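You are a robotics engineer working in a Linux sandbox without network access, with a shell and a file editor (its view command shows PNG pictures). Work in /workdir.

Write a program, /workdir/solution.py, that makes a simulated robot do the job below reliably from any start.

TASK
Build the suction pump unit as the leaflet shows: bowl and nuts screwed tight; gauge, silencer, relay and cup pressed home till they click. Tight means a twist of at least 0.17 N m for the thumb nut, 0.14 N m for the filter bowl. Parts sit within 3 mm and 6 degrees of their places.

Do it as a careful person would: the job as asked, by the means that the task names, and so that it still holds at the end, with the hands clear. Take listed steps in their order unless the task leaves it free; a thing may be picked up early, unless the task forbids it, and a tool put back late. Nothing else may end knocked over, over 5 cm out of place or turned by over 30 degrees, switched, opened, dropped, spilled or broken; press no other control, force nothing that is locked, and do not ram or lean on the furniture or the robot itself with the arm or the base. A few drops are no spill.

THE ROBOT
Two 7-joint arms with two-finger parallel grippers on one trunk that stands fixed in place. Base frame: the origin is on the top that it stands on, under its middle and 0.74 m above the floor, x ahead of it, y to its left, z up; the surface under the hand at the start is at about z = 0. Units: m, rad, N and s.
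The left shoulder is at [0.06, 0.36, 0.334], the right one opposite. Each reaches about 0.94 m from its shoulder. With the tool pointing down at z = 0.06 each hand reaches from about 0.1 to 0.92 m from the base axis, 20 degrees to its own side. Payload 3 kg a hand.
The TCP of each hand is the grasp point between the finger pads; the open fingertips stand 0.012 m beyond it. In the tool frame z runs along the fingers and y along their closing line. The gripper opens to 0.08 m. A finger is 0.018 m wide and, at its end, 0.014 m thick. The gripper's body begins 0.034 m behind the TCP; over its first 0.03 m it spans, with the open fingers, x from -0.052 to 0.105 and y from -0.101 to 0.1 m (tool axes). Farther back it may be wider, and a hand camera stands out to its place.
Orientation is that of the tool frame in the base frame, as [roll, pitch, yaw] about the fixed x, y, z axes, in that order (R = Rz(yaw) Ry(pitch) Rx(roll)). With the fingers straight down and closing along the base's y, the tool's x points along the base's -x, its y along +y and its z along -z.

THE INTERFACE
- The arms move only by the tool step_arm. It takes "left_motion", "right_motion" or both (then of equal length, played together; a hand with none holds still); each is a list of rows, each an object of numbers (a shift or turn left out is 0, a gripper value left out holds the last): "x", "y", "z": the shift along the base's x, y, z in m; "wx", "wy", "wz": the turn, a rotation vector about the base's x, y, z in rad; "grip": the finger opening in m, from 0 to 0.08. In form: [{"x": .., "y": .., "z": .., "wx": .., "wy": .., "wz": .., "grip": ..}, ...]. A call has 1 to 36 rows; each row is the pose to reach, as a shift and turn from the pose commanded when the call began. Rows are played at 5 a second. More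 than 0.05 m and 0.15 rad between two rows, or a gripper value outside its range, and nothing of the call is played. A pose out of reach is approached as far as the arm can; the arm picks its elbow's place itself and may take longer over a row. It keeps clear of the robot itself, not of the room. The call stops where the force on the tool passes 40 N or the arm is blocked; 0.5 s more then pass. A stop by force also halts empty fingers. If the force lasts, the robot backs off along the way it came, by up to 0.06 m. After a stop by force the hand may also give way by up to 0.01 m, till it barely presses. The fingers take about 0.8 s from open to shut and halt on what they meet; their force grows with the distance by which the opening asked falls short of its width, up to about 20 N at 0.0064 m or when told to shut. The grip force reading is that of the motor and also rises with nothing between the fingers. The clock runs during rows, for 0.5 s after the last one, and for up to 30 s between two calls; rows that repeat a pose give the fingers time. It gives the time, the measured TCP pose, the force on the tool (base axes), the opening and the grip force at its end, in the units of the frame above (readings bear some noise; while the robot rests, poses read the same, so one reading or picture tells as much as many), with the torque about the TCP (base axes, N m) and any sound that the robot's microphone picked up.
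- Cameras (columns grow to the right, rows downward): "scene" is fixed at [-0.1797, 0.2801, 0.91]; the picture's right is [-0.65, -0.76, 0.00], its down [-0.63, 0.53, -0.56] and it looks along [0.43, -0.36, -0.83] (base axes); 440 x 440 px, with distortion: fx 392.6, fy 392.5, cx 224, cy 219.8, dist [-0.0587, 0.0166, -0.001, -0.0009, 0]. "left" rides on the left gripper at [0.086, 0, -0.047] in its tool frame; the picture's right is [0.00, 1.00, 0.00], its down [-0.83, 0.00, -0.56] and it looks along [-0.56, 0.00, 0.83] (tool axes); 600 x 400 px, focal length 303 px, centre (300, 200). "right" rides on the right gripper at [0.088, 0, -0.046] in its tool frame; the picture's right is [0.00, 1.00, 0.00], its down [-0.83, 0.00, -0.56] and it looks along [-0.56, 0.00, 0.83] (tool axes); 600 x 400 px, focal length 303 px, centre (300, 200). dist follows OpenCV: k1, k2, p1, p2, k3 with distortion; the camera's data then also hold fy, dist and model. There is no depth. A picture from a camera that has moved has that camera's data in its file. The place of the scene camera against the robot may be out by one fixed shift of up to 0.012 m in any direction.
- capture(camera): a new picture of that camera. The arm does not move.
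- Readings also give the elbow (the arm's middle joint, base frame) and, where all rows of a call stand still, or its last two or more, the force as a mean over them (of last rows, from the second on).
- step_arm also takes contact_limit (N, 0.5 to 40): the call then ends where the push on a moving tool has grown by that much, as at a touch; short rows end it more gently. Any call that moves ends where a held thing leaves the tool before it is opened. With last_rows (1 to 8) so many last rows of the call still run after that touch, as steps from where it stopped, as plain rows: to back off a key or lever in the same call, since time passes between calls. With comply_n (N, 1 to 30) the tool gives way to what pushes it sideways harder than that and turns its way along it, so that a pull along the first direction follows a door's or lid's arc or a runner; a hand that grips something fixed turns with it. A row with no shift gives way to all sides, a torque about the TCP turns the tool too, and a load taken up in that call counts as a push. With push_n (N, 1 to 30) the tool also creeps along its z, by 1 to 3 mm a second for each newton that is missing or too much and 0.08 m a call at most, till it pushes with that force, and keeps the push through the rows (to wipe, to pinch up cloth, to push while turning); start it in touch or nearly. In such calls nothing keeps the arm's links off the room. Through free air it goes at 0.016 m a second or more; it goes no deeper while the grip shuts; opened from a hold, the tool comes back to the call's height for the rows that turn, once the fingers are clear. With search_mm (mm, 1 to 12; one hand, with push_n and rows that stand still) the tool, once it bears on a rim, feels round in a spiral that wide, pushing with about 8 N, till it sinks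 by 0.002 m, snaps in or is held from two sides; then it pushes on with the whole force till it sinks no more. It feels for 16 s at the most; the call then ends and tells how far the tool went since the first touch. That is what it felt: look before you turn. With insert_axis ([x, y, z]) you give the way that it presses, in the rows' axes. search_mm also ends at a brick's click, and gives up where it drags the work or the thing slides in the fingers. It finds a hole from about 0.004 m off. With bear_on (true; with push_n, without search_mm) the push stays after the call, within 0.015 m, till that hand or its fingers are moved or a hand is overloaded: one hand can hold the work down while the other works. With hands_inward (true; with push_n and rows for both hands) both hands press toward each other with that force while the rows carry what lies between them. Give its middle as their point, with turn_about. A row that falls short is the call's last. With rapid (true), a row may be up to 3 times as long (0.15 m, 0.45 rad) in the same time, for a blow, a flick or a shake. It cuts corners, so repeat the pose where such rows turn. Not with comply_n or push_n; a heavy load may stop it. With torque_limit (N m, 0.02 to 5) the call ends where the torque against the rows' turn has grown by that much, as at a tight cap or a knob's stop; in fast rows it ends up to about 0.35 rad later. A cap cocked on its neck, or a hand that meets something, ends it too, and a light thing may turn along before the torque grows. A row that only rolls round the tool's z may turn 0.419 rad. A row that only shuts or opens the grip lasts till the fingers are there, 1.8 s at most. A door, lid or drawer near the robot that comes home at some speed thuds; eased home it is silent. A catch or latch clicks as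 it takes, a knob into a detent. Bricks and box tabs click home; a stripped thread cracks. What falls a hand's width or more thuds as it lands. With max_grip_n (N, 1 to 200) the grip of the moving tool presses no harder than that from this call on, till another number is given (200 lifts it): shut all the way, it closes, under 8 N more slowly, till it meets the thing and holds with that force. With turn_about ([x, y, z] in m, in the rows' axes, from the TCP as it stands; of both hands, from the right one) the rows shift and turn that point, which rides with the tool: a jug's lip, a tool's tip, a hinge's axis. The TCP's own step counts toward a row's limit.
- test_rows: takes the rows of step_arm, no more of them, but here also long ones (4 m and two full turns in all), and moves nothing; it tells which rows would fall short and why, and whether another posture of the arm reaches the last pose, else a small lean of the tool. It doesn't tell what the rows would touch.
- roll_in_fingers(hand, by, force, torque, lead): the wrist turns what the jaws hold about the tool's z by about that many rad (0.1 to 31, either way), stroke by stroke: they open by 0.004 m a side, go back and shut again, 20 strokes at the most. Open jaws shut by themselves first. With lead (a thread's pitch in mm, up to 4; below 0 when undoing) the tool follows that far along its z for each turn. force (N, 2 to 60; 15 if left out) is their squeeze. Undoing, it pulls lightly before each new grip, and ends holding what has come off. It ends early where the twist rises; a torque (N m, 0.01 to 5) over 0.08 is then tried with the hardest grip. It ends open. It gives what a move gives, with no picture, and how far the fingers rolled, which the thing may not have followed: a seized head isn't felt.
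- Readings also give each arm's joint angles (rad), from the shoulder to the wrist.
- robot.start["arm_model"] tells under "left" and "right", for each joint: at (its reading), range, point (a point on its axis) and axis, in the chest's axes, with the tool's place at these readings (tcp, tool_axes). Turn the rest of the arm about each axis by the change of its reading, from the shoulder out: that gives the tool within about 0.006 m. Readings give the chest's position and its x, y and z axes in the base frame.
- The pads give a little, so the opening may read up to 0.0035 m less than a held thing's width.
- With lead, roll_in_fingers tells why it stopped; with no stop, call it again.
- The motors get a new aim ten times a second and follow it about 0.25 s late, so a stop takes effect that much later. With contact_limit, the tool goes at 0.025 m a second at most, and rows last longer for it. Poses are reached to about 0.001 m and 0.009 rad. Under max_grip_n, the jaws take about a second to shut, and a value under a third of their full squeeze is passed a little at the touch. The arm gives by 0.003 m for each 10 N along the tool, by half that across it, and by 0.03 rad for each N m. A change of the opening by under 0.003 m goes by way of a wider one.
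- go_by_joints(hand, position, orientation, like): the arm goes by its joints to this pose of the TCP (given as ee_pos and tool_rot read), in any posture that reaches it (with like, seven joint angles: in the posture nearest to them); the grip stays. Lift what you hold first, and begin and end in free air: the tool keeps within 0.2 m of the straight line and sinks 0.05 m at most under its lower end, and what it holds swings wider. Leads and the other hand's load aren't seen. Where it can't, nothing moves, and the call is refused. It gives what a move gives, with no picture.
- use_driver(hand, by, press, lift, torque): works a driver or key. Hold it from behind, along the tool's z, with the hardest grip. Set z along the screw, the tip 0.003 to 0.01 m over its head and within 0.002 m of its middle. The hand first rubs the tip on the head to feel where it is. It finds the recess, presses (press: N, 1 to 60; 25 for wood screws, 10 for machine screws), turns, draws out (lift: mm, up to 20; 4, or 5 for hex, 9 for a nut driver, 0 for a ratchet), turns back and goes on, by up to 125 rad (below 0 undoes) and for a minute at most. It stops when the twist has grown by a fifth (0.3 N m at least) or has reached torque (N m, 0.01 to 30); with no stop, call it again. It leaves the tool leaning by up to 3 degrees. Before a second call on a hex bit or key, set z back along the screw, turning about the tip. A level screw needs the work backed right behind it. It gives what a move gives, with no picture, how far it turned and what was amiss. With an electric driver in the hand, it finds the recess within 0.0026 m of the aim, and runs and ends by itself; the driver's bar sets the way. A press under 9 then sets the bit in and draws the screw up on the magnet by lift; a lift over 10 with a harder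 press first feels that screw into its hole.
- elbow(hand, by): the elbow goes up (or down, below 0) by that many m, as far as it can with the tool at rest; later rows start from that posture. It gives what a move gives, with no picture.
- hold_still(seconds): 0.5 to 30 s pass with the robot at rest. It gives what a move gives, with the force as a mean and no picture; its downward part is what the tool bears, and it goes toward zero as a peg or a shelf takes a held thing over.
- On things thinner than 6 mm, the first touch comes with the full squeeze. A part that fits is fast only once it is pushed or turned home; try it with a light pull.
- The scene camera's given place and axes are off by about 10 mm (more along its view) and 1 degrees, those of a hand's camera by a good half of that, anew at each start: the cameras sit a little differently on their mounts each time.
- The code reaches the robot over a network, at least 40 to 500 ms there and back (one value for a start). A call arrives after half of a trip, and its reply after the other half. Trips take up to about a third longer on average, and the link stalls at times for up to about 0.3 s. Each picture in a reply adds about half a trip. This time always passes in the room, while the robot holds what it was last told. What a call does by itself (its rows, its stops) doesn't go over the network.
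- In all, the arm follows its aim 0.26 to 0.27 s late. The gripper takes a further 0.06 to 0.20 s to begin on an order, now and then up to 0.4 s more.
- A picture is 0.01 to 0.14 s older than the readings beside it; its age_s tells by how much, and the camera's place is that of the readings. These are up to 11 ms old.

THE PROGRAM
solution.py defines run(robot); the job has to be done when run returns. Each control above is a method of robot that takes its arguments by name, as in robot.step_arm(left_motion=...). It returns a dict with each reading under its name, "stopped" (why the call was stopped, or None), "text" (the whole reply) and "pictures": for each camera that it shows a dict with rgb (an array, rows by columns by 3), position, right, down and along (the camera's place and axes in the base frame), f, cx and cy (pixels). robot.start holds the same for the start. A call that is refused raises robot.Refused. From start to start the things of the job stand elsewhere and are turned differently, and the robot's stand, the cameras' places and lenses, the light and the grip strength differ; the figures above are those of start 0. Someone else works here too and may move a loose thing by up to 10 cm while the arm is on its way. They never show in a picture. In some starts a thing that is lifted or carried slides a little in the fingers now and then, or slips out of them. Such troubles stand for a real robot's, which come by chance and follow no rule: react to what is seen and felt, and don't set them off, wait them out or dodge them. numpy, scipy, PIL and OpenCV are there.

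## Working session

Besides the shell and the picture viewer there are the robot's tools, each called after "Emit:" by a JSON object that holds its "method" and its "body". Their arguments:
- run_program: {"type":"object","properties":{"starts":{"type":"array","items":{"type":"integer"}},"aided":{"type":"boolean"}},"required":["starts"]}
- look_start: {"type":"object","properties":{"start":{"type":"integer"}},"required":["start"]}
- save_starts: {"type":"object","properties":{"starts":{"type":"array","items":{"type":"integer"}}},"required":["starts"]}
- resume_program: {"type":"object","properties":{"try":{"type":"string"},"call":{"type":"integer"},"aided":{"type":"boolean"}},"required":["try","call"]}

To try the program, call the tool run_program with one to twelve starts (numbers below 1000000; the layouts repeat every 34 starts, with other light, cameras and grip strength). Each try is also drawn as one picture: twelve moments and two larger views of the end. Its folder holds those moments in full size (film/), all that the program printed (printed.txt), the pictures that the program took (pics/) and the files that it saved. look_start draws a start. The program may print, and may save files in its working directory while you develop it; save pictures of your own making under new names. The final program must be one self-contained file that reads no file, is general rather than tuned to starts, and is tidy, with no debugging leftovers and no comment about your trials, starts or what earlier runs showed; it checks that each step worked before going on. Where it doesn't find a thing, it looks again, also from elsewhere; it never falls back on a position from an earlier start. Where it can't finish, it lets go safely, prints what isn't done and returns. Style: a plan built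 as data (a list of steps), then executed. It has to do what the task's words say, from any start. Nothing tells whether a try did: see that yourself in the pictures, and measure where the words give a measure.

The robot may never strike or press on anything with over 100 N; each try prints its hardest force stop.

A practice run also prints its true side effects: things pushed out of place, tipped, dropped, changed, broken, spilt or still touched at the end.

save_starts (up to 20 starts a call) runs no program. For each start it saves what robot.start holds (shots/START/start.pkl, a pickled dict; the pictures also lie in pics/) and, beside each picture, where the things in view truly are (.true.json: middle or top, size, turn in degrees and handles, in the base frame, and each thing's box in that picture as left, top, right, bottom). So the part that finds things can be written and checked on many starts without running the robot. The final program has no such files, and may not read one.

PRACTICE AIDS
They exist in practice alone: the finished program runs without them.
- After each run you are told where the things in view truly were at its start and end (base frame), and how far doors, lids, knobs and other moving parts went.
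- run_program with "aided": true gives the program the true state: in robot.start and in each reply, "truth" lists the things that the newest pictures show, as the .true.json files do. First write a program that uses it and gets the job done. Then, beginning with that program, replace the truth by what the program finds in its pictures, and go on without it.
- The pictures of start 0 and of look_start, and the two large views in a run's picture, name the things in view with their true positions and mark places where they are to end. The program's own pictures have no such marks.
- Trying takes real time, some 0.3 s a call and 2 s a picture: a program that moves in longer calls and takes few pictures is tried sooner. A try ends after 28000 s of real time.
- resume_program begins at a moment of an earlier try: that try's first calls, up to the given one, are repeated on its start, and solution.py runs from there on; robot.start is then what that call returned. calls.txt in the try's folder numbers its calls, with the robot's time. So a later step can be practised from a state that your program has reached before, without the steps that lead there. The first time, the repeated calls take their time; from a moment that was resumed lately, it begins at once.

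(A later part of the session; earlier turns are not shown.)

```bash
cd /workdir; cat src/a_*.py src/b_*.py
```

```text
"""Builds the suction pump unit with two arms.

The hand cameras find the work by fitting shape models to the edges and colours in their pictures.
Every move is checked against a model of the room, and every step of PLAN is checked before the next.
Lengths are in metres, except in the shape tables, which are in millimetres.
"""
from collections import Counter
from dataclasses import dataclass, field
from functools import cache, cached_property, lru_cache, partial
from itertools import product
from operator import itemgetter

import cv2
import numpy as np
from scipy.spatial import cKDTree
from scipy.spatial.transform import Rotation

MM = 0.001
QUARTER = np.pi / 2
UP = np.array([0.0, 0.0, 1.0])
DOWN = np.diag([-1.0, 1.0, -1.0])
inv = np.linalg.inv
first = itemgetter(0)


class Trouble(Exception):
    """Something that was tried did not work."""


# ---------------------------------------------------------------- poses

def norm(v):
    return np.sqrt(np.einsum('...i,...i', v, v))


def unit(v):
    v = np.asarray(v, float)
    return v / np.maximum(norm(v), 1e-12)[..., None]


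def turn(axis, angle):
    """Rotation about the x, y or z axis (0, 1, 2), for one angle or an array of angles."""
    angle = np.asarray(angle, float)
    i, j = (axis + 1) % 3, (axis + 2) % 3
    m = np.zeros(angle.shape + (3, 3))
    m[..., axis, axis] = 1
    m[..., i, i] = m[..., j, j] = np.cos(angle)
    m[..., j, i] = np.sin(angle)
    m[..., i, j] = -m[..., j, i]
    return m


def frame(rot=np.eye(3), pos=(0, 0, 0)):
    """Homogeneous poses from rotations and positions."""
    rot, pos = np.asarray(rot, float), np.asarray(pos, float)
    m = np.zeros(np.broadcast_shapes(rot.shape[:-2], pos.shape[:-1]) + (4, 4))
    m[..., :3, :3], m[..., :3, 3], m[..., 3, 3] = rot, pos, 1
    return m


def shift(*pos):
    return frame(pos=pos[0] if len(pos) == 1 else pos)


def spin(angle):
    return frame(turn(2, angle))


def apply(pose, points):
    """Points carried by one pose, or by each of an array of poses."""
    origin = pose[..., None, :3, 3] if pose.ndim > 2 else pose[:3, 3]
    return np.asarray(points) @ np.swapaxes(pose[..., :3, :3], -1, -2) + origin


def rotvec(rot):
    return Rotation.from_matrix(rot).as_rotvec()


def rotmat(vec):
    return Rotation.from_rotvec(vec).as_matrix()


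def euler(pose):
    """Roll, pitch and yaw about the fixed axes."""
    yaw = np.arctan2(pose[1, 0], pose[0, 0])
    rest = turn(2, -yaw) @ pose[:3, :3]
    return [float(np.arctan2(-rest[1, 2], rest[1, 1])), float(np.arctan2(-rest[2, 0], rest[0, 0])), float(yaw)]


def angle_between(a, b):
    return np.arccos(np.clip((unit(a) * unit(b)).sum(-1), -1, 1))


def about(point, rot):
    """A rotation, or an array of them, about a point."""
    return frame(rot, point) @ shift(-np.asarray(point))


def lattice(*axes):
    return np.array(list(product(*axes)), float)


def ticks(reach, step):
    return np.arange(-round(reach / step), round(reach / step) + 1) * step


def swing(a, b):
    """The shortest rotation that takes direction a to direction b."""
    axis = np.cross(a, b)
    if norm(axis) < 1e-9:
        axis = np.cross(a, [0.6, 0.8, 0.0])
    return rotmat(unit(axis) * angle_between(a, b))


def between(a, b, t):
    """Poses at the fractions t of the straight way from pose a to pose b."""
    t = np.asarray(t, float)[:, None]
    rot = rotmat(t * rotvec(b[:3, :3] @ a[:3, :3].T)) @ a[:3, :3]
    return frame(rot, a[:3, 3] + t * (b[:3, 3] - a[:3, 3]))


def spread(weights, count):
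    """Evenly spaced marks along pieces of these lengths: each mark's piece and its fraction of that piece."""
    ends = np.cumsum(weights)
    marks = (np.arange(count) + 0.5) * ends[-1] / count
    which = np.searchsorted(ends, marks)
    return which, (1 - (ends[which] - marks) / weights[which])[:, None]


# ---------------------------------------------------------------- shapes

@dataclass
class Solid:
    """A convex piece between a lower and an upper ring of corners.

    Smooth sides and a soft upper rim show as edges only in outline, and a seamless lower rim never does.
    """
    lower: np.ndarray
    upper: np.ndarray
    paint: str
    smooth: bool = False
    soft: bool = False
    seamless: bool = False


def rod(radius, z0, z1, paint='grey', at=(0, 0), flare=None, sides=None, phase=0.0, soft=False):
    """An upright cylinder, a cone that flares to another radius, or a prism with so many sides."""
    n = sides or int(np.clip(2 * round(0.8 * radius), 12, 28))
    t = phase + 2 * np.pi * np.arange(n) / n
    ring = np.c_[np.cos(t), np.sin(t)] * (1 if sides else 1 + (np.pi / n) ** 2 / 3)
    lower = np.c_[ring * radius + at, np.full(n, z0)]
    upper = np.c_[ring * (flare or radius) + at, np.full(n, z1)]
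    return Solid(lower * MM, upper * MM, paint, not sides, soft, bool(flare))


def slab(x0, x1, y0, y1, z0, z1, paint='grey'):
    ring = np.array([[x0, y0], [x1, y0], [x1, y1], [x0, y1]], float)
    return Solid(np.c_[ring, np.full(4, z0)] * MM, np.c_[ring, np.full(4, z1)] * MM, paint)


def block(width, depth, z0, z1, paint, at=(0, 0)):
    return slab(at[0] - width / 2, at[0] + width / 2, at[1] - depth / 2, at[1] + depth / 2, z0, z1, paint)


def mouth(radius, z, at=(0, 0), paint='hole'):
    """The opening of a hole, drawn as a thin disc on the face."""
    return rod(radius, z - 0.03, z + 0.03, paint, at)


class Shape:
    """A rigid body made of convex solids, with its edges, its faces and points on its surface."""

    def __init__(self, *solids, spacing=0.004):
        self.solids = solids
        self.planes, self.bounds = [], []
        edges, skin, normals, paints = [], [], [], []
        for k, s in enumerate(solids):
            n = len(s.lower)
            low, high = np.roll(s.lower, -1, 0), np.roll(s.upper, -1, 0)
            sides = unit(np.cross(low - s.lower, s.upper - s.lower))
            ends = unit([np.cross(s.lower[2] - s.lower[0], s.lower[1] - s.lower[0]),
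                         np.cross(s.upper[1] - s.upper[0], s.upper[2] - s.upper[0])])
            faces = np.vstack([sides, ends])
            anchors = np.vstack([s.lower, s.lower[0], s.upper[0]])
            self.planes.append(np.c_[faces, -(faces * anchors).sum(1)].astype(np.float32))
            corners = np.vstack([s.lower, s.upper])
            self.bounds.append((corners.mean(0), norm(corners - corners.mean(0)).max()))
            for i in range(n):
                edges += [(s.lower[i], s.upper[i], sides[i - 1], sides[i], s.smooth, k),
                          (s.upper[i], high[i], ends[1], sides[i], s.soft, k)]
                if not s.seamless:
                    edges.append((s.lower[i], low[i], ends[0], sides[i], False, k))
                for *quad, normal in ((s.lower[i], low[i], s.upper[i], high[i], sides[i]),
                                      (s.lower[i], low[i], s.lower.mean(0), s.lower.mean(0), ends[0]),
                                      (s.upper[i], high[i], s.upper.mean(0), s.upper.mean(0), ends[1])):
                    points = self._patch(*quad, spacing)
                    skin.append(points)
                    normals += [normal] * len(points)
                    paints += [s.paint] * len(points)
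        self.tail, self.head, self.face_a, self.face_b, self.smooth, self.owner = map(np.array, zip(*edges))
        skin = np.vstack(skin)
        outer = self.distance(skin) > -1e-5
        self.skin, self.normals, self.paints = skin[outer], np.array(normals)[outer], np.array(paints)[outer]
        self.corners = np.vstack([np.vstack([s.lower, s.upper]) for s in solids])
        rims = [a + np.linspace(0, 1, int(norm(b - a) / spacing) + 2)[1:-1, None] * (b - a)
                for a, b in zip(self.tail, self.head)]
        cloud = np.vstack([self.corners, self.skin] + rims)
        self.cloud = cloud[np.unique(np.rint(cloud * 4 / spacing), axis=0, return_index=True)[1]]
        self.middle = (self.corners.min(0) + self.corners.max(0)) / 2
        self.radius = norm(self.corners - self.middle).max()

    @staticmethod
    def _patch(a, b, c, d, spacing):
        rows = max(1, round(norm(c + d - a - b) / 2 / spacing))
        points = []
        for v in (np.arange(rows) + 0.5) / rows:
            left, right = a + v * (c - a), b + v * (d - b)
            count = max(1, round(norm(right - left) / spacing))
            points.append(left + ((np.arange(count) + 0.5) / count)[:, None] * (right - left))
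        return np.vstack(points)

    def centre_of(self, paint):
        """The middle of the faces of one paint, or of the whole surface if it has none."""
        return np.average(self.skin, 0, (self.paints == paint) + 1e-6)

    def edges_from(self, eye):
        """The edges that face an eye: sharp ones, and the outlines of round faces."""
        a, b = (((eye - self.tail) * face).sum(1) > 0 for face in (self.face_a, self.face_b))
        return np.flatnonzero(np.where(self.smooth, a != b, a | b))

    def distance(self, points):
        """Distance of points from the body: below zero inside, never more than the true one outside."""
        flat = points.reshape(-1, 3).T.astype(np.float32)
        nearest = [(planes[:, :3] @ flat + planes[:, 3:]).max(0) for planes in self.planes]
        return np.min(nearest, 0).reshape(points.shape[:-1])

    def hides(self, eyes, points, slack=0.0004):
        """Whether the body lies between each point and its eye."""
        rays = eyes - points
        length = norm(rays)
        rays, points = (rays / length[:, None]).astype(np.float32), points.astype(np.float32)
        hidden = np.zeros(len(points), bool)
        for (centre, radius), planes in zip(self.bounds, self.planes):
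            offset = centre - points
            miss = (offset * offset).sum(1) - np.maximum((offset * rays).sum(1), 0) ** 2
            near = np.flatnonzero((miss < radius ** 2) & ~hidden)
            if len(near):
                rate = planes[:, :3] @ rays[near].T
                cut = -(planes[:, :3] @ points[near].T + planes[:, 3:] + 2e-5) / np.where(rate == 0, 1e-9, rate)
                enter = np.where(rate < 0, cut, slack).max(0).clip(slack)
                hidden[near] = enter < np.minimum(np.where(rate >= 0, cut, 9).min(0), length[near])
        return hidden


@dataclass(eq=False)
class Thing:
    """A shape at a pose."""
    name: str
    shape: Shape
    pose: np.ndarray = field(default_factory=frame)

    @property
    def centre(self):
        return apply(self.pose, self.shape.middle)

    @property
    def axis(self):
        return self.pose[:3, 2]

    @property
    def bottom(self):
        return apply(self.pose, self.shape.corners)[:, 2].min()

    def cloud(self):
        return apply(self.pose, self.shape.cloud)

    def distance(self, points):
        return self.shape.distance(apply(inv(self.pose), points))

    def hides(self, eyes, points):
        back = inv(self.pose)
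        return self.shape.hides(apply(back, eyes), apply(back, points))

    def at(self, pose):
        return Thing(self.name, self.shape, pose)


# ---------------------------------------------------------------- the kit

def corner_guides(at, inner, thick, length, z0, z1):
    a, b, c = inner, inner + thick, inner + thick - length
    return [slab(*sorted((at[0] + sx * x0, at[0] + sx * b)), *sorted((at[1] + sy * y0, at[1] + sy * b)), z0, z1, 'dark')
            for sx, sy in product((-1, 1), (-1, 1)) for x0, y0 in ((a, c), (c, a))]


NEST, STUD_A, STUD_B, VENT, SOCKET = (-50, 42), (-100, 42), (0, 42), (52, 42), (97.4, 42)
BARB, PORT, FILTER, VALVE = (-98, -42), (-45, -42), (24, -42), (92, -42)
HEX = np.pi / 6
CHASSIS = Shape(
    block(240, 150, 0, 8, 'slate'), slab(-115.7, 115.7, -64, -20, 8, 25.5, 'steel'),
    rod(8.9, 25.5, 33.3, 'blue', PORT), mouth(4.5, 33.3, PORT),
    rod(12.8, 25.5, 32.5, 'steel', FILTER), rod(3.4, 32.5, 48, 'brass', FILTER),
    block(29.6, 29.6, 25.5, 36.6, 'brass', VALVE), rod(4.4, 36.6, 65.7, 'steel', VALVE),
    rod(2.9, 65.7, 81.5, 'steel', VALVE),
    rod(8, 25.5, 33.2, 'brass', BARB, sides=6, phase=HEX), rod(2.9, 33.2, 42, 'brass', BARB),
    rod(9, 8, 27.3, 'brass', VENT, sides=6, phase=HEX), rod(7, 27.3, 31.6, 'blue', VENT), mouth(3.3, 31.6, VENT),
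    *[s for at in (STUD_A, STUD_B) for s in (rod(5.8, 8, 45.9, 'brass', at, sides=6, phase=HEX),
                                             rod(2.9, 45.9, 63.3, 'steel', at))],
    *corner_guides(NEST, 21.3, 3.6, 12.7, 8, 27),
    block(35.3, 35.3, 8, 14, 'dark', SOCKET), *corner_guides(SOCKET, 14.7, 2.95, 13.3, 14, 24.2))
LARGE_BOARD = Shape(block(200, 250, 0, 8, 'wood'), *[block(8, 52, 8, 20, 'wood', (x, 85)) for x in (-34, 34)])
SMALL_BOARD = Shape(block(150, 230, 0, 8, 'wood'), rod(2.5, 8, 16, 'wood', (44, -79)),
                    *[s for x in (-42.4, 44.7) for s in (rod(9.3, 8, 28, 'wood', (x, 78)), mouth(4, 28, (x, 78)))])
PANEL = Shape(slab(0, 100, 0, 460, 0, 12, 'wood'), slab(1, 74, 17, 83, 12, 62, 'steel'), slab(1, 74, 107, 173, 12, 62, 'steel'),
              slab(1, 72, 195, 455, 12, 66, 'hole'), rod(19, 62, 78, 'dark', (50, 50)),
              rod(15.5, 62, 104, 'amber', (50, 140), soft=True), spacing=0.008)


def on_leaflet(corners, paint, below=-0.1, above=0.1):
    """A patch of the leaflet's sloping face, from its corners across and up that face."""
    ring = np.array(corners, float)
    face = frame(turn(0, np.radians(57)), (0, -107, 0))
    return Solid(*[apply(face, np.c_[ring, np.full(len(ring), z)]) * MM for z in (below, above)], paint)


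LEAFLET = Shape(on_leaflet([(-250, 0), (250, 0), (250, 368), (-250, 368)], 'grey', -2, 0),
                on_leaflet([(87, 18), (216, 18), (216, 96), (87, 96)], 'hole'),
                on_leaflet([(-102, 38), (18, 17), (36, 58), (-78, 82)], 'hole'), spacing=0.008)
LEAFLET_STAND = Shape(Solid(slab(-252, 252, -109, 112, 0, 0).lower, slab(-252, 252, 92, 112, 0, 312).upper, 'grey'),
                      spacing=1)


@dataclass(eq=False)
class Kind:
    """A kind of part.

    marks: the paints that it is spotted by, each with the least and the greatest radius of its patch.
    holds: where the fingers may close on it, the best first: height, width and, if any, spin in degrees.
    tilts: the tilts of its axis that it may be found at, in degrees.
    sides: how many turns about its axis look alike; 0 if it is round.
    flips: whether its two ends are alike.
    perch: how far above the boards it is kept.
    """
    shape: Shape
    marks: dict
    holds: list
    tilts: tuple = (0, 25, 50, 70, 90, 110, 180)
    sides: int = 0
    flips: bool = False
    perch: float = 0


KINDS = {
    'rubber pad': Kind(
        Shape(block(39.6, 39.6, 0, 12, 'red')), {'red': (5, 26)}, [(6.5, 39.6)], (0, 20, 45, 90), 4, True),
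    'vacuum pump': Kind(
        Shape(block(39.8, 39.8, 0, 21.4, 'grey'), rod(13.9, 21.4, 54, 'steel', soft=True),
              rod(11.8, 54, 56.6, 'dark', soft=True), rod(3.4, 56.6, 59.5, 'dark', soft=True)),
        {'dark': (3, 15)}, [(43, 27.8), (43, 27.8, 30), (43, 27.8, 60), (10, 39.8)], (0, 15, 90, 110), 4),
    'clamp plate': Kind(
        Shape(block(123.8, 45.6, 0, 5, 'blue'),
              *[mouth(radius, z, (x, 0), 'any') for radius, x in ((15, 0), (4.1, 50), (4.1, -50)) for z in (0, 5)]),
        {'blue': (8, 26)}, [(2.5, 45.6)], (0,), 2, True, 16),
    'thumb nut': Kind(
        Shape(rod(6.6, 0, 4.2, 'brass'), rod(11.6, 4.2, 13, 'brass'), mouth(3.2, 0), mouth(3.2, 13), spacing=0.003),
        {'brass': (3.5, 16)}, [(8.6, 23.2)], (0, 20, 40, 65, 90, 120, 150, 180)),
    'valve coil': Kind(
        Shape(rod(13.9, 0, 30, 'dark'), mouth(5, 0), mouth(5, 30)),
        {'dark': (9, 22)}, [(19, 27.8), (25, 27.8), (6, 27.8)], (0, 20, 70, 90), flips=True),
    'filter element': Kind(
        Shape(rod(9.4, 0, 30, 'cream'), mouth(4.5, 0, paint='any'), mouth(4.5, 30, paint='any')),
        {'white': (2, 12)}, [(19, 18.8), (25, 18.8), (6, 18.8)], (0, 20, 70, 90), flips=True),
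    'filter bowl': Kind(
        Shape(rod(17.8, 0, 11, 'dark'), rod(17.5, 11, 44, 'glass', soft=True),
              rod(17.5, 44, 47.6, 'glass', flare=14.4, soft=True)),
        {'glass': (7, 22)}, [(34, 35), (22, 35), (9, 35.5)], (0, 15, 75, 90, 105, 180)),
    'vacuum gauge': Kind(
        Shape(rod(1.8, 0, 1.7, 'brass', flare=3.7, soft=True), rod(3.7, 1.7, 16.4, 'brass', flare=3.7),
              rod(7.5, 16.4, 24, 'brass'), rod(19.2, 24, 25.6, 'dark', flare=20.8, soft=True),
              rod(20.8, 25.6, 40.7, 'dark', flare=20.8, soft=True), mouth(19.1, 40.9, paint='white')),
        {'dark': (4, 24), 'white': (7, 22)}, [(33, 41.6), (5, 7.4)], (0, 20, 38, 55, 72, 90, 160, 180)),
    'bronze silencer': Kind(
        Shape(rod(1.3, 0, 2.1, 'brass', flare=2.8, soft=True), rod(2.8, 2.1, 16, 'brass', flare=2.8),
              rod(7.8, 16, 40, 'bronze', soft=True), rod(7.8, 40, 44, 'bronze', flare=4.9, soft=True), spacing=0.003),
        {'bronze': (4, 11)}, [(30, 15.6), (36, 15.6), (19, 15.6), (14, 15.6)], (0, 60, 75, 90, 105, 180)),
    'relay': Kind(
        Shape(block(25.4, 25.4, 0, 31.6, 'orange')),
        {'orange': (7, 22)}, [(21, 25.4), (26, 25.4), (6, 25.4)], (0, 20, 45, 70, 90), 4, True),
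    'suction cup': Kind(
        Shape(rod(7.4, 0, 12.7, 'sky', soft=True), rod(7.4, 12.7, 17, 'sky', flare=11.9),
              rod(11.9, 17, 20.5, 'sky', flare=7.3), rod(7.3, 20.5, 28, 'sky', flare=13.5), spacing=0.003),
        {'sky': (4, 16)}, [(24, 27), (3, 14.8)], (0, 25, 55, 72, 90, 160, 180))}
```

```bash
cd /workdir; cat src/c_*.py src/e_*.py
```

```text
# ---------------------------------------------------------------- the arms' geometry

HANDS = ('right', 'left')
OTHER = {'left': 'right', 'right': 'left'}
BASES = {'left': np.array([0.06, 0.36, 0.0]), 'right': np.array([0.06, -0.36, 0.0])}
LINKS = [frame(turn(0, twist * QUARTER), (a, 0, 0)) @ shift(0, 0, d) for twist, a, d in (
    (0, 0, 0.334), (-1, 0, 0), (1, 0, 0.316), (1, 0.0825, 0), (-1, -0.0825, 0.384), (1, 0, 0), (1, 0.088, 0))]
TOOL = frame(turn(2, np.pi), (0, 0, 0.207))
# Joint angle = reading * sign + offset.
JOINT_SIGNS = {'left': np.array([-1, 1, -1, -1, -1, -1, -1]), 'right': np.array([1, 1, 1, -1, 1, -1, 1])}
JOINT_OFFSETS = np.array([0, 0, 0, 0, 0, np.pi, 0])

# Balls that cover each link: link, x, y, z, radius.
BALLS = np.array([
    (0, 0, -75, 0, 57), (0, 0, -20, 0, 60), (0, 0, -15, -70, 62), (0, 0, 0, -120, 60), (0, 0, 0, -170, 60),
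    (1, 0, 0, 20, 60), (1, 0, 0, 75, 57), (1, 0, -70, 20, 62), (1, 0, -120, 0, 60), (1, 0, -170, 0, 58),
    (2, 0, 0, -100, 60), (2, 20, 10, -55, 60), (2, 82, 60, 0, 55), (2, 70, 25, -10, 58),
    (3, 0, 0, 20, 57), (3, 0, 0, 60, 55), (3, -50, 40, 20, 60), (3, -82, 95, 0, 60),
    (4, 0, 0, -230, 60), (4, 0, 30, -190, 52), (4, 0, 70, -140, 37), (4, 0, 80, -100, 36), (4, 0, 85, -55, 40),
    (4, 0, 80, 0, 52), (4, 0, 35, 0, 52),
    (5, 0, 0, 5, 52), (5, 45, 10, 0, 52), (5, 88, 40, 0, 50), (5, 88, -15, 0, 48),
    (6, 0, 0, 75, 48), (6, 0, 65, 82, 27), (6, 0, -65, 88, 20)], float)
BALL_LINKS, BALL_CENTRES, BALL_RADII = BALLS[:, 0].astype(int), BALLS[:, 1:4] * MM, BALLS[:, 4] * MM
HAND_BALLS = np.array([(0, y, -64, 42) for y in (-75, -25, 25, 75)] + [
    (92, 0, -54, 26), (50, 0, -75, 22), (-35, 0, -63, 32), (0, 35, -10, 32), (0, -35, -10, 32)]) * MM
# The hand as boxes in the tool frame: x0, x1, y0, y1, z0, z1. A finger's y counts from its pad.
PALM_BOXES = [(-23, 23, -102, 102, -100, -34), (-31, 31, -45, 45, -100, -70), (-52, -20, -19, 19, -83, -42),
              (73, 107, -15, 15, -72, -35), (20, 80, -7, 7, -95, -58)]
FINGER_BOXES = [(-9, 9, 0, 14, -10, 12), (-10.5, 10.5, 6, 20, -20, -10), (-10.5, 10.5, 10, 26, -34, -20)]
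WRIST_BOXES = [(-44, 44, -44, 44, -215, -100), (-28, 28, -92, -40, -150, -98), (-20, 20, 40, 85, -135, -100)]
POLE = Thing('pole', Shape(
    rod(20, 0, 1300, 'dark', (-8, 0), sides=8), rod(54, 0, 45, 'grey', (-8, 0), sides=12),
    rod(48, 45, 80, 'dark', (-8, 0), sides=8), slab(-125, 64, -30, 30, 72, 110, 'dark'), spacing=1))
FEET = Thing('feet', Shape(*[s for y in (-360, 360) for s in (
    rod(80, 0, 140, 'white', (58, y), flare=62, sides=12),
    slab(-96, 58, y - 96, y + 96, 0, 20), slab(-75, 58, y - 82, y + 82, 20, 95))], spacing=1))
RESTS = {hand: np.array([[swivel, -0.6, 0, -2.0, 0, 1.5, 0], [swivel, -0.5, 0, -2.2, 0, 1.7, 0]])
         for hand, swivel in (('left', 0.6), ('right', 0.0))}


def forward(hand, q):
    """The poses of the seven links and of the tool, for one posture or an array of postures."""
    q = np.asarray(q, float)
    pose, poses = shift(BASES[hand]), []
    for k, link in enumerate(LINKS):
        pose = pose @ link @ spin(q[..., k])
        poses.append(pose)
    return np.stack(poses + [pose @ TOOL], -3)


def inverse(hand, pose, q7):
    """The two postures that reach a tool pose for each angle of the last joint; NaN where there is none."""
    wrist = pose @ inv(TOOL) @ spin(-q7) @ inv(LINKS[6])
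    to_shoulder = BASES[hand] + LINKS[0][:3, 3] - wrist[..., :3, 3]
    offset, upper, fore = LINKS[3][0, 3], -LINKS[2][1, 3], LINKS[4][1, 3]
    a, b = np.hypot(upper, offset), np.hypot(fore, offset)
    with np.errstate(invalid='ignore'):
        q4 = (np.arccos((a * a + b * b - norm(to_shoulder) ** 2) / (2 * a * b))
              + np.arctan2(upper, offset) + np.arctan2(fore, offset) - 2 * np.pi)
        in4 = turn(2, -q4) @ [-offset, -upper, 0] - [-offset, fore, 0]
        in6 = np.einsum('...ji,...j->...i', wrist[..., :3, :3], to_shoulder)
        spread = np.arccos(in4[..., 1] / norm(in6[..., :2]))
    postures = []
    for side in (1, -1):
        q6 = (np.arctan2(in6[..., 0], in6[..., 1]) + side * spread + 1) % (2 * np.pi) - 1
        r5 = wrist[..., :3, :3] @ turn(2, -q6) @ turn(0, -QUARTER)
        in5 = np.einsum('...ji,...j->...i', r5, to_shoulder) * np.sign(in4[..., :1])
        q5 = np.arctan2(-in5[..., 1], in5[..., 0])
        r3 = r5 @ turn(2, -q5) @ turn(0, QUARTER) @ turn(2, -q4) @ turn(0, -QUARTER)
        for lean in (1, -1):
            q1 = np.arctan2(lean * r3[..., 1, 2], lean * r3[..., 0, 2])
            q2 = lean * np.arccos(np.clip(r3[..., 2, 2], -1, 1))
            q3 = np.arctan2(lean * r3[..., 2, 1], -lean * r3[..., 2, 0])
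            postures.append(np.stack([q1, q2, q3, q4, q5, q6, q7 + 0 * q1], -1))
    return np.stack(postures, -2)


def follow(hand, q, poses):
    """The postures along a row of tool poses when the joints move as little as they can."""
    q, postures = np.array(q, float), []
    for pose in poses:
        for _ in range(3):
            links = forward(hand, q)
            axes, tool = links[:7, :3, 2], links[7]
            jacobian = np.hstack([np.cross(axes, tool[:3, 3] - links[:7, :3, 3]), axes]).T
            miss = np.r_[pose[:3, 3] - tool[:3, 3], rotvec(pose[:3, :3] @ tool[:3, :3].T)]
            q = q + jacobian.T @ np.linalg.solve(jacobian @ jacobian.T + 1e-4 * np.eye(6), miss)
        postures.append(q if norm(miss[:3]) < 0.003 else q * np.nan)
    return np.array(postures)


def link_balls(links):
    carriers = links[..., BALL_LINKS, :, :]
    return np.einsum('...bij,bj->...bi', carriers[..., :3, :3], BALL_CENTRES) + carriers[..., :3, 3]


def hand_boxes(opening, fingers_only=False):
    boxes = [] if fingers_only else list(PALM_BOXES)
    half = opening / 2 / MM
    for x0, x1, y0, y1, z0, z1 in FINGER_BOXES:
        boxes += [(x0, x1, half + y0, half + y1, z0, z1), (x0, x1, -half - y1, -half - y0, z0, z1)]
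    return np.array(boxes).reshape(-1, 3, 2) * MM


def box_points(boxes, spacing):
    """Points along the edges of boxes."""
    points = []
    for box in boxes:
        ticks = [np.linspace(low, high, int((high - low) / spacing) + 2) for low, high in box]
        grid = np.stack(np.meshgrid(*ticks), -1).reshape(-1, 3)
        points.append(grid[(grid[:, :, None] == box).any(2).sum(1) >= 2])
    return np.vstack(points)


def box_distance(boxes, points):
    """Signed distance from points to the nearest of some boxes."""
    points, nearest = points.astype(np.float32), np.inf
    for box in boxes.astype(np.float32):
        x, y, z = (np.abs(points[..., k] - box[k].mean()) - (box[k, 1] - box[k, 0]) / 2 for k in range(3))
        outside = np.sqrt(np.maximum(x, 0) ** 2 + np.maximum(y, 0) ** 2 + np.maximum(z, 0) ** 2)
        nearest = np.minimum(nearest, outside + np.minimum(np.maximum(np.maximum(x, y), z), 0))
    return nearest


def arm_balls(hand, q):
    """Centres and radii of balls that cover an arm with its hand."""
    links = forward(hand, q)
    return np.vstack([link_balls(links), apply(links[7], HAND_BALLS[:, :3])]), np.r_[BALL_RADII, HAND_BALLS[:, 3]]


class Space:
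    """What one arm has to keep clear of: furniture, the things on the table, the other arm and itself.

    Gaps to the robot's own body are counted short, since its controls insist on more room there.
    """

    def __init__(self, hand, limits, furniture, things, other_q, shunned=()):
        self.hand, self.limits, self.furniture, self.shunned = hand, limits, furniture, shunned
        self.points = np.vstack([t.cloud() for t in things] + [np.full((1, 3), 9.0)]).astype(np.float32)
        self.points = self.points[self.points[:, 2] > 0.002]
        self.tree = cKDTree(self.points, balanced_tree=False)
        self.balls, self.radii = arm_balls(OTHER[hand], other_q)

    def hand_gap(self, poses, opening, load=None, reach=0.04):
        """The room round the hand, and round a load given as points in the tool frame, at each tool pose."""
        boxes = hand_boxes(opening)
        if load is not None:
            boxes = np.vstack([boxes, np.stack([load.min(0), load.max(0)], -1)[None]])
        probes = apply(poses, box_points(boxes, 0.03))
        low, high = probes.min(1) - reach, probes.max(1) + reach
        gap = np.minimum(reach, probes[..., 2].min(1))
        for thing, margin in [(t, 0) for t in self.furniture] + [(POLE, 0.006), (FEET, 0.012)]:
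            near = (gap > -0.002) & (thing.distance((low + high) / 2) < norm(high - low) / 2)
            gap[near] = np.minimum(gap[near], thing.distance(probes[near]).min(1) - margin)
        back = inv(poses)
        gap = np.minimum(gap, (box_distance(boxes, apply(back, self.balls)) - self.radii).min(1) - 0.02)
        for k in np.flatnonzero((low[:, 2] < 0.1) & (gap > -0.002)):
            near = self.points[((self.points > low[k]) & (self.points < high[k])).all(1)]
            if len(near):
                gap[k] = min(gap[k], box_distance(boxes, apply(back[k], near)).min())
        return gap

    def arm_gap(self, q):
        """The room round the arm's links in each posture."""
        links = forward(self.hand, q)
        balls = link_balls(links)
        free, far, near, inner = BALL_LINKS >= 2, BALL_LINKS >= 4, BALL_LINKS <= 1, BALL_LINKS <= 3
        gaps = [balls[:, free, 2] - BALL_RADII[free],
                self.tree.query(balls[:, far], distance_upper_bound=0.11)[0] - BALL_RADII[far],
                POLE.distance(balls[:, free]) - BALL_RADII[free],
                FEET.distance(balls[:, far]) - BALL_RADII[far] - 0.035,
                (norm(balls[:, :, None] - self.balls) - self.radii).min(2) - BALL_RADII - 0.01,
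                (norm(balls[:, far, None] - balls[:, None, near]) - BALL_RADII[near]).min(2) - BALL_RADII[far] - 0.005,
                box_distance(hand_boxes(0.08), apply(inv(links[:, 7]), balls[:, inner])) - BALL_RADII[inner] - 0.015]
        return np.hstack(gaps + [t.distance(balls[:, free]) - BALL_RADII[free] for t in self.furniture]).min(1)

    def joint_room(self, q):
        return np.nan_to_num(np.minimum(q - self.limits[0], self.limits[1] - q), nan=-1).min(-1)

    def strain(self, q):
        """How awkward each posture is: twisted, folded, stretched, near a joint's end or like one that was refused."""
        room = np.minimum(q - self.limits[0], self.limits[1] - q)
        tight = np.maximum(0, 1 - room / [0.4, 0.3, 0.4, 0.3, 0.4, 0.4, 0.4])
        twist = q ** 2 @ [0.03, 0, 0.3, 0, 0.15, 0, 0.01]
        refused = sum(5.0 * (np.abs(q - other).max(-1) < 0.3) for other in self.shunned)
        return twist + 2 * (tight ** 2).sum(-1) + 4 * np.maximum(0, q[..., 3] + 0.9) ** 2 + refused

    def solutions(self, poses, step=0.1):
        """All postures within the joints' range that reach some tool poses, each with its pose's index."""
        q7 = np.arange(self.limits[0, 6] + 0.05, self.limits[1, 6] - 0.05, step)
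        q = inverse(self.hand, poses[:, None], q7).reshape(len(poses), 4 * len(q7), 7)
        which, k = np.nonzero(self.joint_room(q) > 0.04)
        return which, q[which, k]

    def choices(self, which, q, costs, margin=0.012):
        """The cheapest postures with the links in the clear, all unlike each other: cost, pose's index, posture."""
        costs, found, kept = costs + self.strain(q), [], []
        order = np.argsort(costs)[:min(400, np.isfinite(costs).sum())]
        for at in range(0, len(order), 50):
            part = order[at:at + 50]
            found += [(costs[k] + 2 * max(0, 1 - gap / 0.05) ** 2, which[k], q[k])
                      for k, gap in zip(part, self.arm_gap(q[part])) if gap > margin]
            if len(found) > 40:
                break
        for choice in sorted(found, key=first):
            if all(np.abs(choice[2] - other[2]).max() > 0.22 for other in kept):
                kept.append(choice)
        return kept

    def route(self, start, goal, opening, load=None):
        """Postures to pass on the way from start to goal, the goal included; None where there is no way."""
        def slack(q):
            hand = self.hand_gap(forward(self.hand, q)[:, 7], opening, load)
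            return np.minimum(hand - 0.03, self.arm_gap(q) - 0.02)

        ends = np.array([start, goal])
        allowed = np.minimum(slack(ends), 0) - 0.002

        def clear(a, b):
            q = np.linspace(a, b, int(np.abs(b - a).max() / 0.05) + 2)
            away = np.abs(q[:, None] - ends).max(2)
            need = np.minimum((allowed + 0.02 * np.maximum(away - 0.3, 0)).min(1), 0)
            return all((slack(q[k::4]) >= need[k::4]).all() for k in (2, 0, 1, 3) if len(q) > k)

        if clear(start, goal):
            return [goal]
        random = np.random.default_rng(0)
        trees = [[[start]], [[goal]]]
        lifted = [follow(self.hand, q, shift(np.outer([0.04, 0.08, 0.12], UP)) @ forward(self.hand, q)[7])[-1]
                  for q in ends]
        for attempt in range(120):
            side = attempt % 2
            tree = trees[side]
            if attempt < 2:
                path, via = tree[0], lifted[side]
            else:
                path = tree[random.integers(len(tree))]
                via = path[-1] + random.uniform(0, 0.7) * (ends[1 - side] - path[-1]) + random.normal(0, 0.3, 7)
                via[1] -= 0.15
            if self.joint_room(via) < 0.08 or slack(via[None])[0] < 0 or not clear(path[-1], via):
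                continue
            tree.append(path + [via])
            for far in sorted(trees[1 - side], key=lambda p: len(p) + norm(p[-1] - via))[:3]:
                if clear(via, far[-1]):
                    way = tree[-1] + far[::-1]
                    return (way[::-1] if side else way)[1:]
        return None


# ---------------------------------------------------------------- the robot

class Body:
    """The robot's controls and its latest readings."""

    def __init__(self, robot):
        self.robot, self.reading = robot, robot.start
        self.limits = {h: np.sort(np.array(robot.start['arm_model'][h]['range']).T * JOINT_SIGNS[h] + JOINT_OFFSETS, 0)
                       for h in HANDS}

    def call(self, control, **arguments):
        try:
            reply = getattr(self.robot, control)(**arguments)
        except self.robot.Refused as refusal:
            raise Trouble(f'{control} was refused: {refusal}') from None
        if 'clock' in reply:
            self.reading = reply
        return reply

    def joints(self, hand):
        return np.array(self.reading[hand + '_joint angles']) * JOINT_SIGNS[hand] + JOINT_OFFSETS

    def pose(self, hand):
        rot = Rotation.from_euler('xyz', self.reading[hand + '_tool_rot']).as_matrix()
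        return frame(rot, self.reading[hand + '_ee_pos'])

    def opening(self, hand):
        return self.reading[hand + '_opening']

    def heard_click(self):
        return any(sound in str(self.reading.get('heard')) for sound in ('click', 'snap'))

    def grip(self, hand, opening):
        self.call('step_arm', **{hand + '_motion': [{'grip': float(np.clip(opening, 0, 0.08))}]})

    def glide(self, hand, pose, pace=0.02, **options):
        """Moves the tool straight to a pose, by so many metres a row. Tells whether it got there without a stop."""
        start = self.pose(hand)
        way = np.r_[pose[:3, 3] - start[:3, 3], rotvec(pose[:3, :3] @ start[:3, :3].T)]
        count = min(36, int(max(norm(way[:3]) / pace, norm(way[3:]) / 0.1)) + 1)
        rows = [dict(zip(('x', 'y', 'z', 'wx', 'wy', 'wz'), (way * (k + 1) / count).tolist())) for k in range(count)]
        reply = self.call('step_arm', **{hand + '_motion': rows}, **options)
        return not reply['stopped'] and norm(self.pose(hand)[:3, 3] - pose[:3, 3]) < 0.005

    def settle(self, hand, pose, point, axis):
        """Trims the tool's pose until a point that rides with it is in line with its goal along an axis."""
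        for _ in range(4):
            if norm(np.cross(apply(self.pose(hand), point) - apply(pose, point), axis)) < 0.0003:
                return
            self.glide(hand, between(self.pose(hand), pose, [0.6])[0])

    def swing_to(self, hand, q):
        """Goes by the joints, in pieces short enough for the robot to keep to the way. Tells whether it agreed."""
        start = self.joints(hand)
        for pieces in range(1, 7):
            stops = np.linspace(start, q, 8 * pieces + 1)
            track = forward(hand, stops)[:, 7, :3, 3]
            legs = [track[8 * k:8 * k + 9] for k in range(pieces)]
            if all(norm(leg - np.linspace(leg[0], leg[-1], 9)).max() < 0.12
                   and leg[:, 2].min() > leg[[0, -1], 2].min() - 0.03 for leg in legs):
                break
        for stop in stops[8::8]:
            pose = forward(hand, stop)[7]
            try:
                reply = self.call('go_by_joints', hand=hand, position=pose[:3, 3].tolist(), orientation=euler(pose),
                                  like=((stop - JOINT_OFFSETS) * JOINT_SIGNS[hand]).tolist())
            except Trouble:
                return False
            if reply['stopped']:
                raise Trouble(reply['stopped'])
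        return True
```

```bash
cd /workdir; cat src/d1_*.py src/d2_*.py
```

```text
# ---------------------------------------------------------------- pictures

MOUNT = frame(np.array([[0, 1, 0], [-0.8266, 0, -0.563], [-0.563, 0, 0.8266]]).T, (0.087, 0, -0.0465))


def sample(image, uv):
    """Bilinear samples of an image at points of any array shape."""
    flat = (uv.reshape(-1, 2) - 0.5).astype(np.float32)
    padded = np.vstack([flat, np.zeros((-len(flat) % 512 or 512, 2), np.float32)]).reshape(-1, 512, 2)
    values = cv2.remap(image, padded, None, cv2.INTER_LINEAR, borderMode=cv2.BORDER_REPLICATE)
    return values.reshape((-1,) + image.shape[2:])[:len(flat)].reshape(uv.shape[:-1] + image.shape[2:])


@dataclass(eq=False)
class Camera:
    """What has been learnt about a hand camera: how far it sits off its given place, and its colour cast."""
    hand: str
    correction: np.ndarray = field(default_factory=frame)
    greys: list = field(default_factory=list)


class View:
    """One picture of a hand camera."""

    def __init__(self, picture, camera, opening=0.08):
        self.camera, self.rgb = camera, np.asarray(picture['rgb'], np.uint8)
        axes = np.array([picture['right'], picture['down'], picture['along']], float).T
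        self.given = frame(Rotation.from_matrix(axes).as_matrix(), picture['position'])
        self.focal, self.centre = picture['f'], np.array([picture['cx'], picture['cy']])
        self.size = np.array(self.rgb.shape[1::-1])
        self.fine = cv2.GaussianBlur(self.rgb.astype(np.uint16) * 256, (0, 0), 0.6)
        camera.greys.append(grey_of(self.rgb))
        self.fingers = Thing('fingers', finger_shape(round(opening, 3)), self.given @ inv(MOUNT))

    @property
    def pose(self):
        return self.given @ self.camera.correction

    @property
    def eye(self):
        return self.pose[:3, 3]

    def project(self, points):
        local = (points - self.eye) @ self.pose[:3, :3]
        return local[..., :2] / np.maximum(local[..., 2:], 1e-4) * self.focal + self.centre

    def rays(self, uv):
        flat = (np.asarray(uv, float) - self.centre) / self.focal
        return unit(np.concatenate([flat, np.ones(flat.shape[:-1] + (1,))], -1)) @ self.pose[:3, :3].T

    def on_level(self, uv, z):
        rays = self.rays(uv)
        return self.eye + rays * ((z - self.eye[2]) / np.minimum(rays[..., 2:], -1e-3))

    def shows(self, points, occluders=(), border=3):
        """Whether each point is in the picture and hidden neither by the fingers nor by the occluders."""
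        uv = self.project(points)
        seen = ((uv > border) & (uv < self.size - border)).all(-1)
        for thing in (self.fingers, *occluders):
            index = np.flatnonzero(seen)
            if len(index):
                seen[index] = ~thing.hides(self.eye, points[index])
        return seen


@cache
def finger_shape(opening):
    boxes = hand_boxes(opening, fingers_only=True) / MM + [-1.5, 1.5]
    return Shape(*[slab(*box.ravel()) for box in boxes], spacing=1)


# ---------------------------------------------------------------- fitting shapes to edges

FREE, FLAT, FIXED = np.ones(6), np.array([1, 1, 0, 0, 0, 1]), np.zeros(6)


def outline(view, thing, occluders=(), pitch=3.0):
    """Points on the edges of a thing that the view shows, and the edges' directions, in the thing's frame."""
    shape = thing.shape
    index = shape.edges_from(apply(inv(thing.pose), view.eye))
    tail, head = shape.tail[index], shape.head[index]
    length = np.minimum(norm(view.project(apply(thing.pose, head)) - view.project(apply(thing.pose, tail))), 500)
    which, t = spread(length, int(length.sum() / pitch) + 1)
    points = tail[which] + t * (head - tail)[which]
    seen = view.shows(apply(thing.pose, points), (thing, *occluders))
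    return points[seen], unit(head - tail)[which][seen], index[which][seen]


def across(view, points, directions):
    """Pixel places of edge points, and the edges' normals there."""
    uv = view.project(points)
    tangent = unit(view.project(points + MM * directions) - uv)
    return uv, tangent[..., ::-1] * [-1, 1]


def contrast(a, b):
    """How clearly two colours differ, from 0 to 1."""
    step = norm(a - b) / (6 + np.minimum(norm(a), norm(b)) * 0.025)
    return step ** 2 / (1 + step ** 2)


def find_edges(view, uv, normal, reach):
    """For each point the offset along its normal to the likeliest edge, and that edge's weight."""
    count = int(2 * reach) + 3
    offsets = np.arange(-count, count + 1) * 0.5
    line = sample(view.fine, uv[:, None] + offsets[:, None] * normal[:, None]) / np.float32(256)
    rise, offsets = norm(line[:, 2:] - line[:, :-2]), offsets[2:-2]
    before, peak, after = rise[:, :-2], rise[:, 1:-1], rise[:, 2:]
    weight = contrast(line[:, 4:], line[:, :-4]) * ((peak >= before) & (peak > after))
    best = (weight * (1 + 0.15 * np.log1p(peak)) * np.exp(-(offsets / reach) ** 2)).argmax(1)
    pick = np.arange(len(uv)), best
    nudge = (before[pick] - after[pick]) / np.minimum(before[pick] - 2 * peak[pick] + after[pick], -1e-6) / 4
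    return offsets[best] + np.clip(nudge, -0.25, 0.25), weight[pick]


class Match:
    """Points on a thing's edges, each paired with the edge line that a picture shows near it."""

    def __init__(self, view, thing, reach, occluders=(), pitch=3.0):
        self.view, self.reach = view, reach
        self.points, directions, self.edges = outline(view, thing, occluders, pitch)
        uv, self.normal = across(view, apply(thing.pose, self.points), directions @ thing.pose[:3, :3].T)
        self.miss, self.weight = find_edges(view, uv, self.normal, reach)
        self.line = (uv * self.normal).sum(1) + self.miss

    def equations(self, pose):
        """The points at a pose, their pixel shifts per metre of motion, their misses and robust weights."""
        view, points = self.view, apply(pose, self.points)
        local = (points - view.eye) @ view.pose[:3, :3]
        lean = (self.normal * local[:, :2]).sum(1) / local[:, 2]
        slope = (np.c_[self.normal, -lean] * view.focal / local[:, 2:]) @ view.pose[:3, :3].T
        miss = self.line - (view.project(points) * self.normal).sum(1)
        return points, slope, miss, self.weight / (1 + (miss / (0.4 * self.reach)) ** 2)


def nudged(pose, twist, pivot):
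    """A pose shifted by twist[:3] and turned by twist[3:] about a pivot."""
    return frame(rotmat(twist[3:]), pivot + twist[:3]) @ shift(-pivot) @ pose


def solve(thing, matches, freedom=FREE, cameras=(), prior=None):
    """One Gauss-Newton step for a thing's pose, and for the corrections of the cameras named.

    A prior is a pose that the thing is believed to have, the spread of its six coordinates, and their axes.
    """
    size = 6 + 6 * len(cameras)
    stiffness, pull = np.diag([4e4] * 3 + [20.0] * 3 + [1e3] * (size - 6)), np.zeros(size)
    for match in matches:
        points, slope, miss, weight = match.equations(thing.pose)
        rows, view = np.zeros((len(miss), size)), match.view
        rows[:, :6] = np.c_[slope, np.cross(points - thing.centre, slope)] * freedom
        if view.camera in cameras:
            at, axes = 6 + 6 * cameras.index(view.camera), view.pose[:3, :3]
            rows[:, at:at + 6] = -np.c_[slope @ axes, np.cross(points - view.eye, slope) @ axes]
        stiffness += rows.T @ (rows * weight[:, None])
        pull += rows.T @ (weight * miss)
    if prior is not None:
        belief, axes = thing.at(prior[0]), np.kron(np.eye(2), prior[2])
        firmness = axes @ np.diag(9 * freedom / np.square(prior[1])) @ axes.T
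        stiffness[:6, :6] += firmness
        pull[:6] += firmness @ np.r_[belief.centre - thing.centre, rotvec(belief.pose[:3, :3] @ thing.pose[:3, :3].T)]
    step = np.linalg.solve(stiffness, pull).reshape(-1, 6)
    for camera, twist in zip(cameras, step[1:]):
        camera.correction = camera.correction @ frame(rotmat(twist[3:]), twist[:3])
    return thing.at(nudged(thing.pose, step[0], thing.centre))


def fit(thing, views, reaches=(4, 3, 2, 1.5), freedom=FREE, occluders=(), cameras=(), prior=None):
    """A thing moved so that its edges lie on those in the pictures."""
    for reach in reaches:
        matches = [Match(view, thing, reach, occluders) for view in views]
        for _ in range(2):
            thing = solve(thing, matches, freedom, cameras, prior)
    return thing


# ---------------------------------------------------------------- colours and templates

# Redness and blueness against green, their spread along and across that tint, and the range of log brightness.
PAINTS = {
    'red': (0.52, -0.03, 0.10, 0.03, -1.2, 2), 'orange': (0.37, -0.25, 0.10, 0.035, -0.9, 2),
    'bronze': (0.34, -0.25, 0.07, 0.025, -0.8, 0.4), 'brass': (0.19, -0.43, 0.075, 0.045, -1.1, 2),
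    'amber': (0.33, -0.36, 0.08, 0.05, -0.8, 2),
    'wood': (0.16, -0.20, 0.04, 0.02, -0.8, 2), 'blue': (-0.28, 0.42, 0.08, 0.04, -1, 2),
    'glass': (-0.13, 0.13, 0.05, 0.015, -0.45, 2), 'sky': (-0.12, 0.08, 0.035, 0.012, -0.6, 2),
    'slate': (-0.07, 0.10, 0.03, 0.018, -1.5, -0.2), 'dark': (0.0, 0.02, 0.07, 0.05, -9, -0.7),
    'white': (0.0, -0.015, 0.04, 0.025, 0.18, 2), 'cream': (0.012, -0.042, 0.02, 0.015, -0.55, 2),
    'grey': (0.0, -0.005, 0.05, 0.04, -0.6, 2), 'steel': (-0.01, 0.03, 0.07, 0.06, -0.65, 2),
    'hole': (0.0, 0.01, 9, 9, -9, -0.4), 'any': (0.0, 0.01, 9, 9, -9, 9)}
LAYERS = {paint: k for k, paint in enumerate(PAINTS)}
PLAIN = ('cream', 'grey', 'steel', 'hole', 'any')
BEARINGS, PAD = 8, 64


def grey_of(rgb):
    """The commonest near-neutral colour of a picture, which is that of the table and the walls."""
    pixels = rgb[:300:4, ::4].reshape(-1, 3).astype(float)
    pixels = np.vstack([pixels[(pixels.min(1) > 50) & (pixels.max(1) < 250)], np.ones(3)])
    tints, grey = pixels / pixels.mean(1, keepdims=True), np.ones(3)
    for width in (0.12, 0.06, 0.04, 0.04):
        weight = np.exp(-(norm(tints - grey) / width) ** 2)
        grey = weight @ tints / weight.sum()
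    return grey


def colour_features(rgb, grey):
    """Redness and blueness against green, and log brightness against the table nearby, for each pixel."""
    balanced = cv2.GaussianBlur(rgb.astype(np.float32), (0, 0), 0.7) / grey.astype(np.float32)
    red, green, blue = cv2.split(cv2.resize(balanced, None, fx=1 / 8, fy=1 / 8, interpolation=cv2.INTER_AREA) + 1)
    ground = (blue < 1.03 * green) & (blue > 0.55 * green) & (red < 1.4 * green) & (red > 0.5 * np.percentile(red, 70))
    weight = ground.astype(np.float32) + np.float32(1e-4)
    for _ in range(2):
        total, count = (cv2.GaussianBlur(a, (0, 0), 3.5) + 0.05 * cv2.GaussianBlur(a, (0, 0), 12)
                        for a in (weight * red, weight))
        level = total / count
        weight = ground / (1 + (np.log(red / level) / 0.12) ** 2) + np.float32(1e-4)
    red, green, blue = cv2.split(balanced)
    level, bright = cv2.resize(level, red.shape[::-1]), np.maximum(np.maximum(red, green), blue)
    scale = bright + 0.15 * level
    return (red - green) / scale, (blue - green) / scale, np.log((bright + 0.05 * level) / (1.05 * level))


@lru_cache(7)
def layers(view):
    """For each pixel of a padded picture, how well it matches each paint, and an edge of each bearing."""
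    red, blue, light = colour_features(view.rgb, np.median(view.camera.greys, 0))
    maps = []
    for r, b, along, athwart, low, high in PAINTS.values():
        c, s = unit([r, b]).astype(np.float32)
        miss = ((((red - r) * c + (blue - b) * s) / along) ** 2 + (((blue - b) * c - (red - r) * s) / athwart) ** 2
                + (np.maximum(np.maximum(low - light, light - high), 0) / 0.07) ** 2)
        maps.append(1 / (1 + (miss / 4) ** 2))
    logs = cv2.GaussianBlur(np.log(view.rgb + np.float32(25)), (0, 0), 1.0)
    dx, dy = (cv2.Sobel(logs, -1, *order) / 8 for order in ((1, 0), (0, 1)))
    xx, xy, yy = (np.einsum('...i,...i', *pair) for pair in ((dx, dx), (dx, dy), (dy, dy)))
    energy, coherence = xx + yy, np.hypot(xx - yy, 2 * xy) + 1e-9
    ridge = energy / (energy + 0.025 ** 2) * np.sqrt(energy / (cv2.dilate(energy, np.ones((5, 5))) + 1e-9))
    for bearing in np.arange(BEARINGS, dtype=np.float32) * np.pi / BEARINGS:
        agreement = ((xx - yy) * np.cos(2 * bearing) + 2 * xy * np.sin(2 * bearing)) / coherence
        maps.append(ridge * np.maximum(agreement, 0) ** 2)
    stack = np.full((len(maps), *(view.size[::-1] + 2 * PAD)), 50, np.uint8)
    fingers = np.zeros(view.size[::-1], np.uint8)
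    for solid in view.fingers.shape.solids:
        corners = view.project(apply(view.fingers.pose, np.vstack([solid.lower, solid.upper])))
        cv2.fillConvexPoly(fingers, cv2.convexHull(corners.astype(np.int32)), 1)
    for layer, values in zip(stack, maps):
        layer[PAD:-PAD, PAD:-PAD] = np.where(fingers, 50, 255 * values)
    return stack


@cache
def template(shape, direction):
    """Where a shape seen from a direction has its paints, its edges, and the background just outside it."""
    count = 48 if shape.radius < 0.08 else 120
    eye = shape.middle + unit(direction) * max(0.22, 2.5 * shape.radius)
    facing = (shape.normals * unit(eye - shape.skin)).sum(1)
    seen = np.flatnonzero(facing > 0.05)
    seen = seen[~shape.hides(eye, shape.skin[seen])]
    area = {paint: facing[seen][shape.paints[seen] == paint].sum() for paint in set(shape.paints[seen])}
    weights = facing[seen] * [(0.01 if paint == 'any' else area[paint] ** -0.5) for paint in shape.paints[seen]]
    faces = seen[np.argsort(shape.paints[seen], kind='stable')]
    faces = faces[spread(weights[np.argsort(shape.paints[seen], kind='stable')], count)[0]]

    index = shape.edges_from(eye)
    tail, run = shape.tail[index], shape.head[index] - shape.tail[index]
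    which, t = spread(norm(np.cross(run, unit(eye - tail))), 6 * count)
    points, run, owners = tail[which] + t * run[which], unit(run[which]), shape.owner[index][which]
    seen = ~shape.hides(eye, points)
    points, run, owners = points[seen], run[seen], owners[seen]
    edges = spread(np.ones(len(points)), count)[0]

    aside = unit(np.cross(run, eye - points)) * max(0.003, 0.06 * shape.radius)
    halo, paints = np.vstack([points + aside, points - aside]), np.tile([shape.solids[k].paint for k in owners], 2)
    outside = ~shape.hides(eye, 2 * halo - eye)
    vivid = outside & ~np.isin(paints, PLAIN)
    ring = spread(vivid + 1e-6 * outside + 1e-12, count // 2)[0]
    ring_layers = [LAYERS[paint if vivid.any() else 'white'] for paint in paints[ring]]
    return (np.vstack([shape.skin[faces], points[edges], halo[ring]]), run[edges],
            np.array([LAYERS[paint] for paint in shape.paints[faces]] + [0] * count + ring_layers))


def scan(view, shape, poses, shifts=((0, 0),), thinning=1):
    """How well a picture shows a shape at each pose, moved by each shift in pixels: paint, edges and clear halo."""
    back = np.einsum('nji,nj->ni', poses[:, :3, :3], view.eye - poses[:, :3, 3]) - shape.middle
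    directions, which = np.unique(np.rint(unit(back) * (7 if shape.radius < 0.08 else 2)), axis=0, return_inverse=True)
    points, run, layer = (np.array(part)[which.ravel(), ::thinning]
                          for part in zip(*[template(shape, tuple(d)) for d in directions]))
    count, rot = run.shape[1], np.swapaxes(poses[:, :3, :3], 1, 2)
    points = points @ rot + poses[:, None, :3, 3]
    normal = across(view, points[:, count:2 * count], run @ rot)[1]
    bearing = np.rint(np.arctan2(normal[..., 1], normal[..., 0]) / np.pi * BEARINGS).astype(int) % BEARINGS
    layer[:, count:2 * count] = len(PAINTS) + bearing
    stack, shifts = layers(view), np.asarray(shifts)
    reach = np.abs(shifts).max()
    uv = np.clip(np.floor(view.project(points)) + PAD, reach, view.size + 2 * PAD - 1 - reach).astype(int)
    flat = (layer * stack.shape[1] + uv[..., 1]) * stack.shape[2] + uv[..., 0]
    values = stack.take(flat.T[:, :, None].astype(np.int32) + (shifts @ [1, stack.shape[2]]).astype(np.int32))
    paint, edges, halo = (part.sum(0, np.uint16) / (255 * len(part)) for part in np.split(values, [count, 2 * count]))
    return paint, edges, 1 - halo


def likeness(view, shape, poses, shifts=((0, 0),)):
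    paint, edges, clear = scan(view, shape, poses, shifts)
    return paint * edges * clear
```

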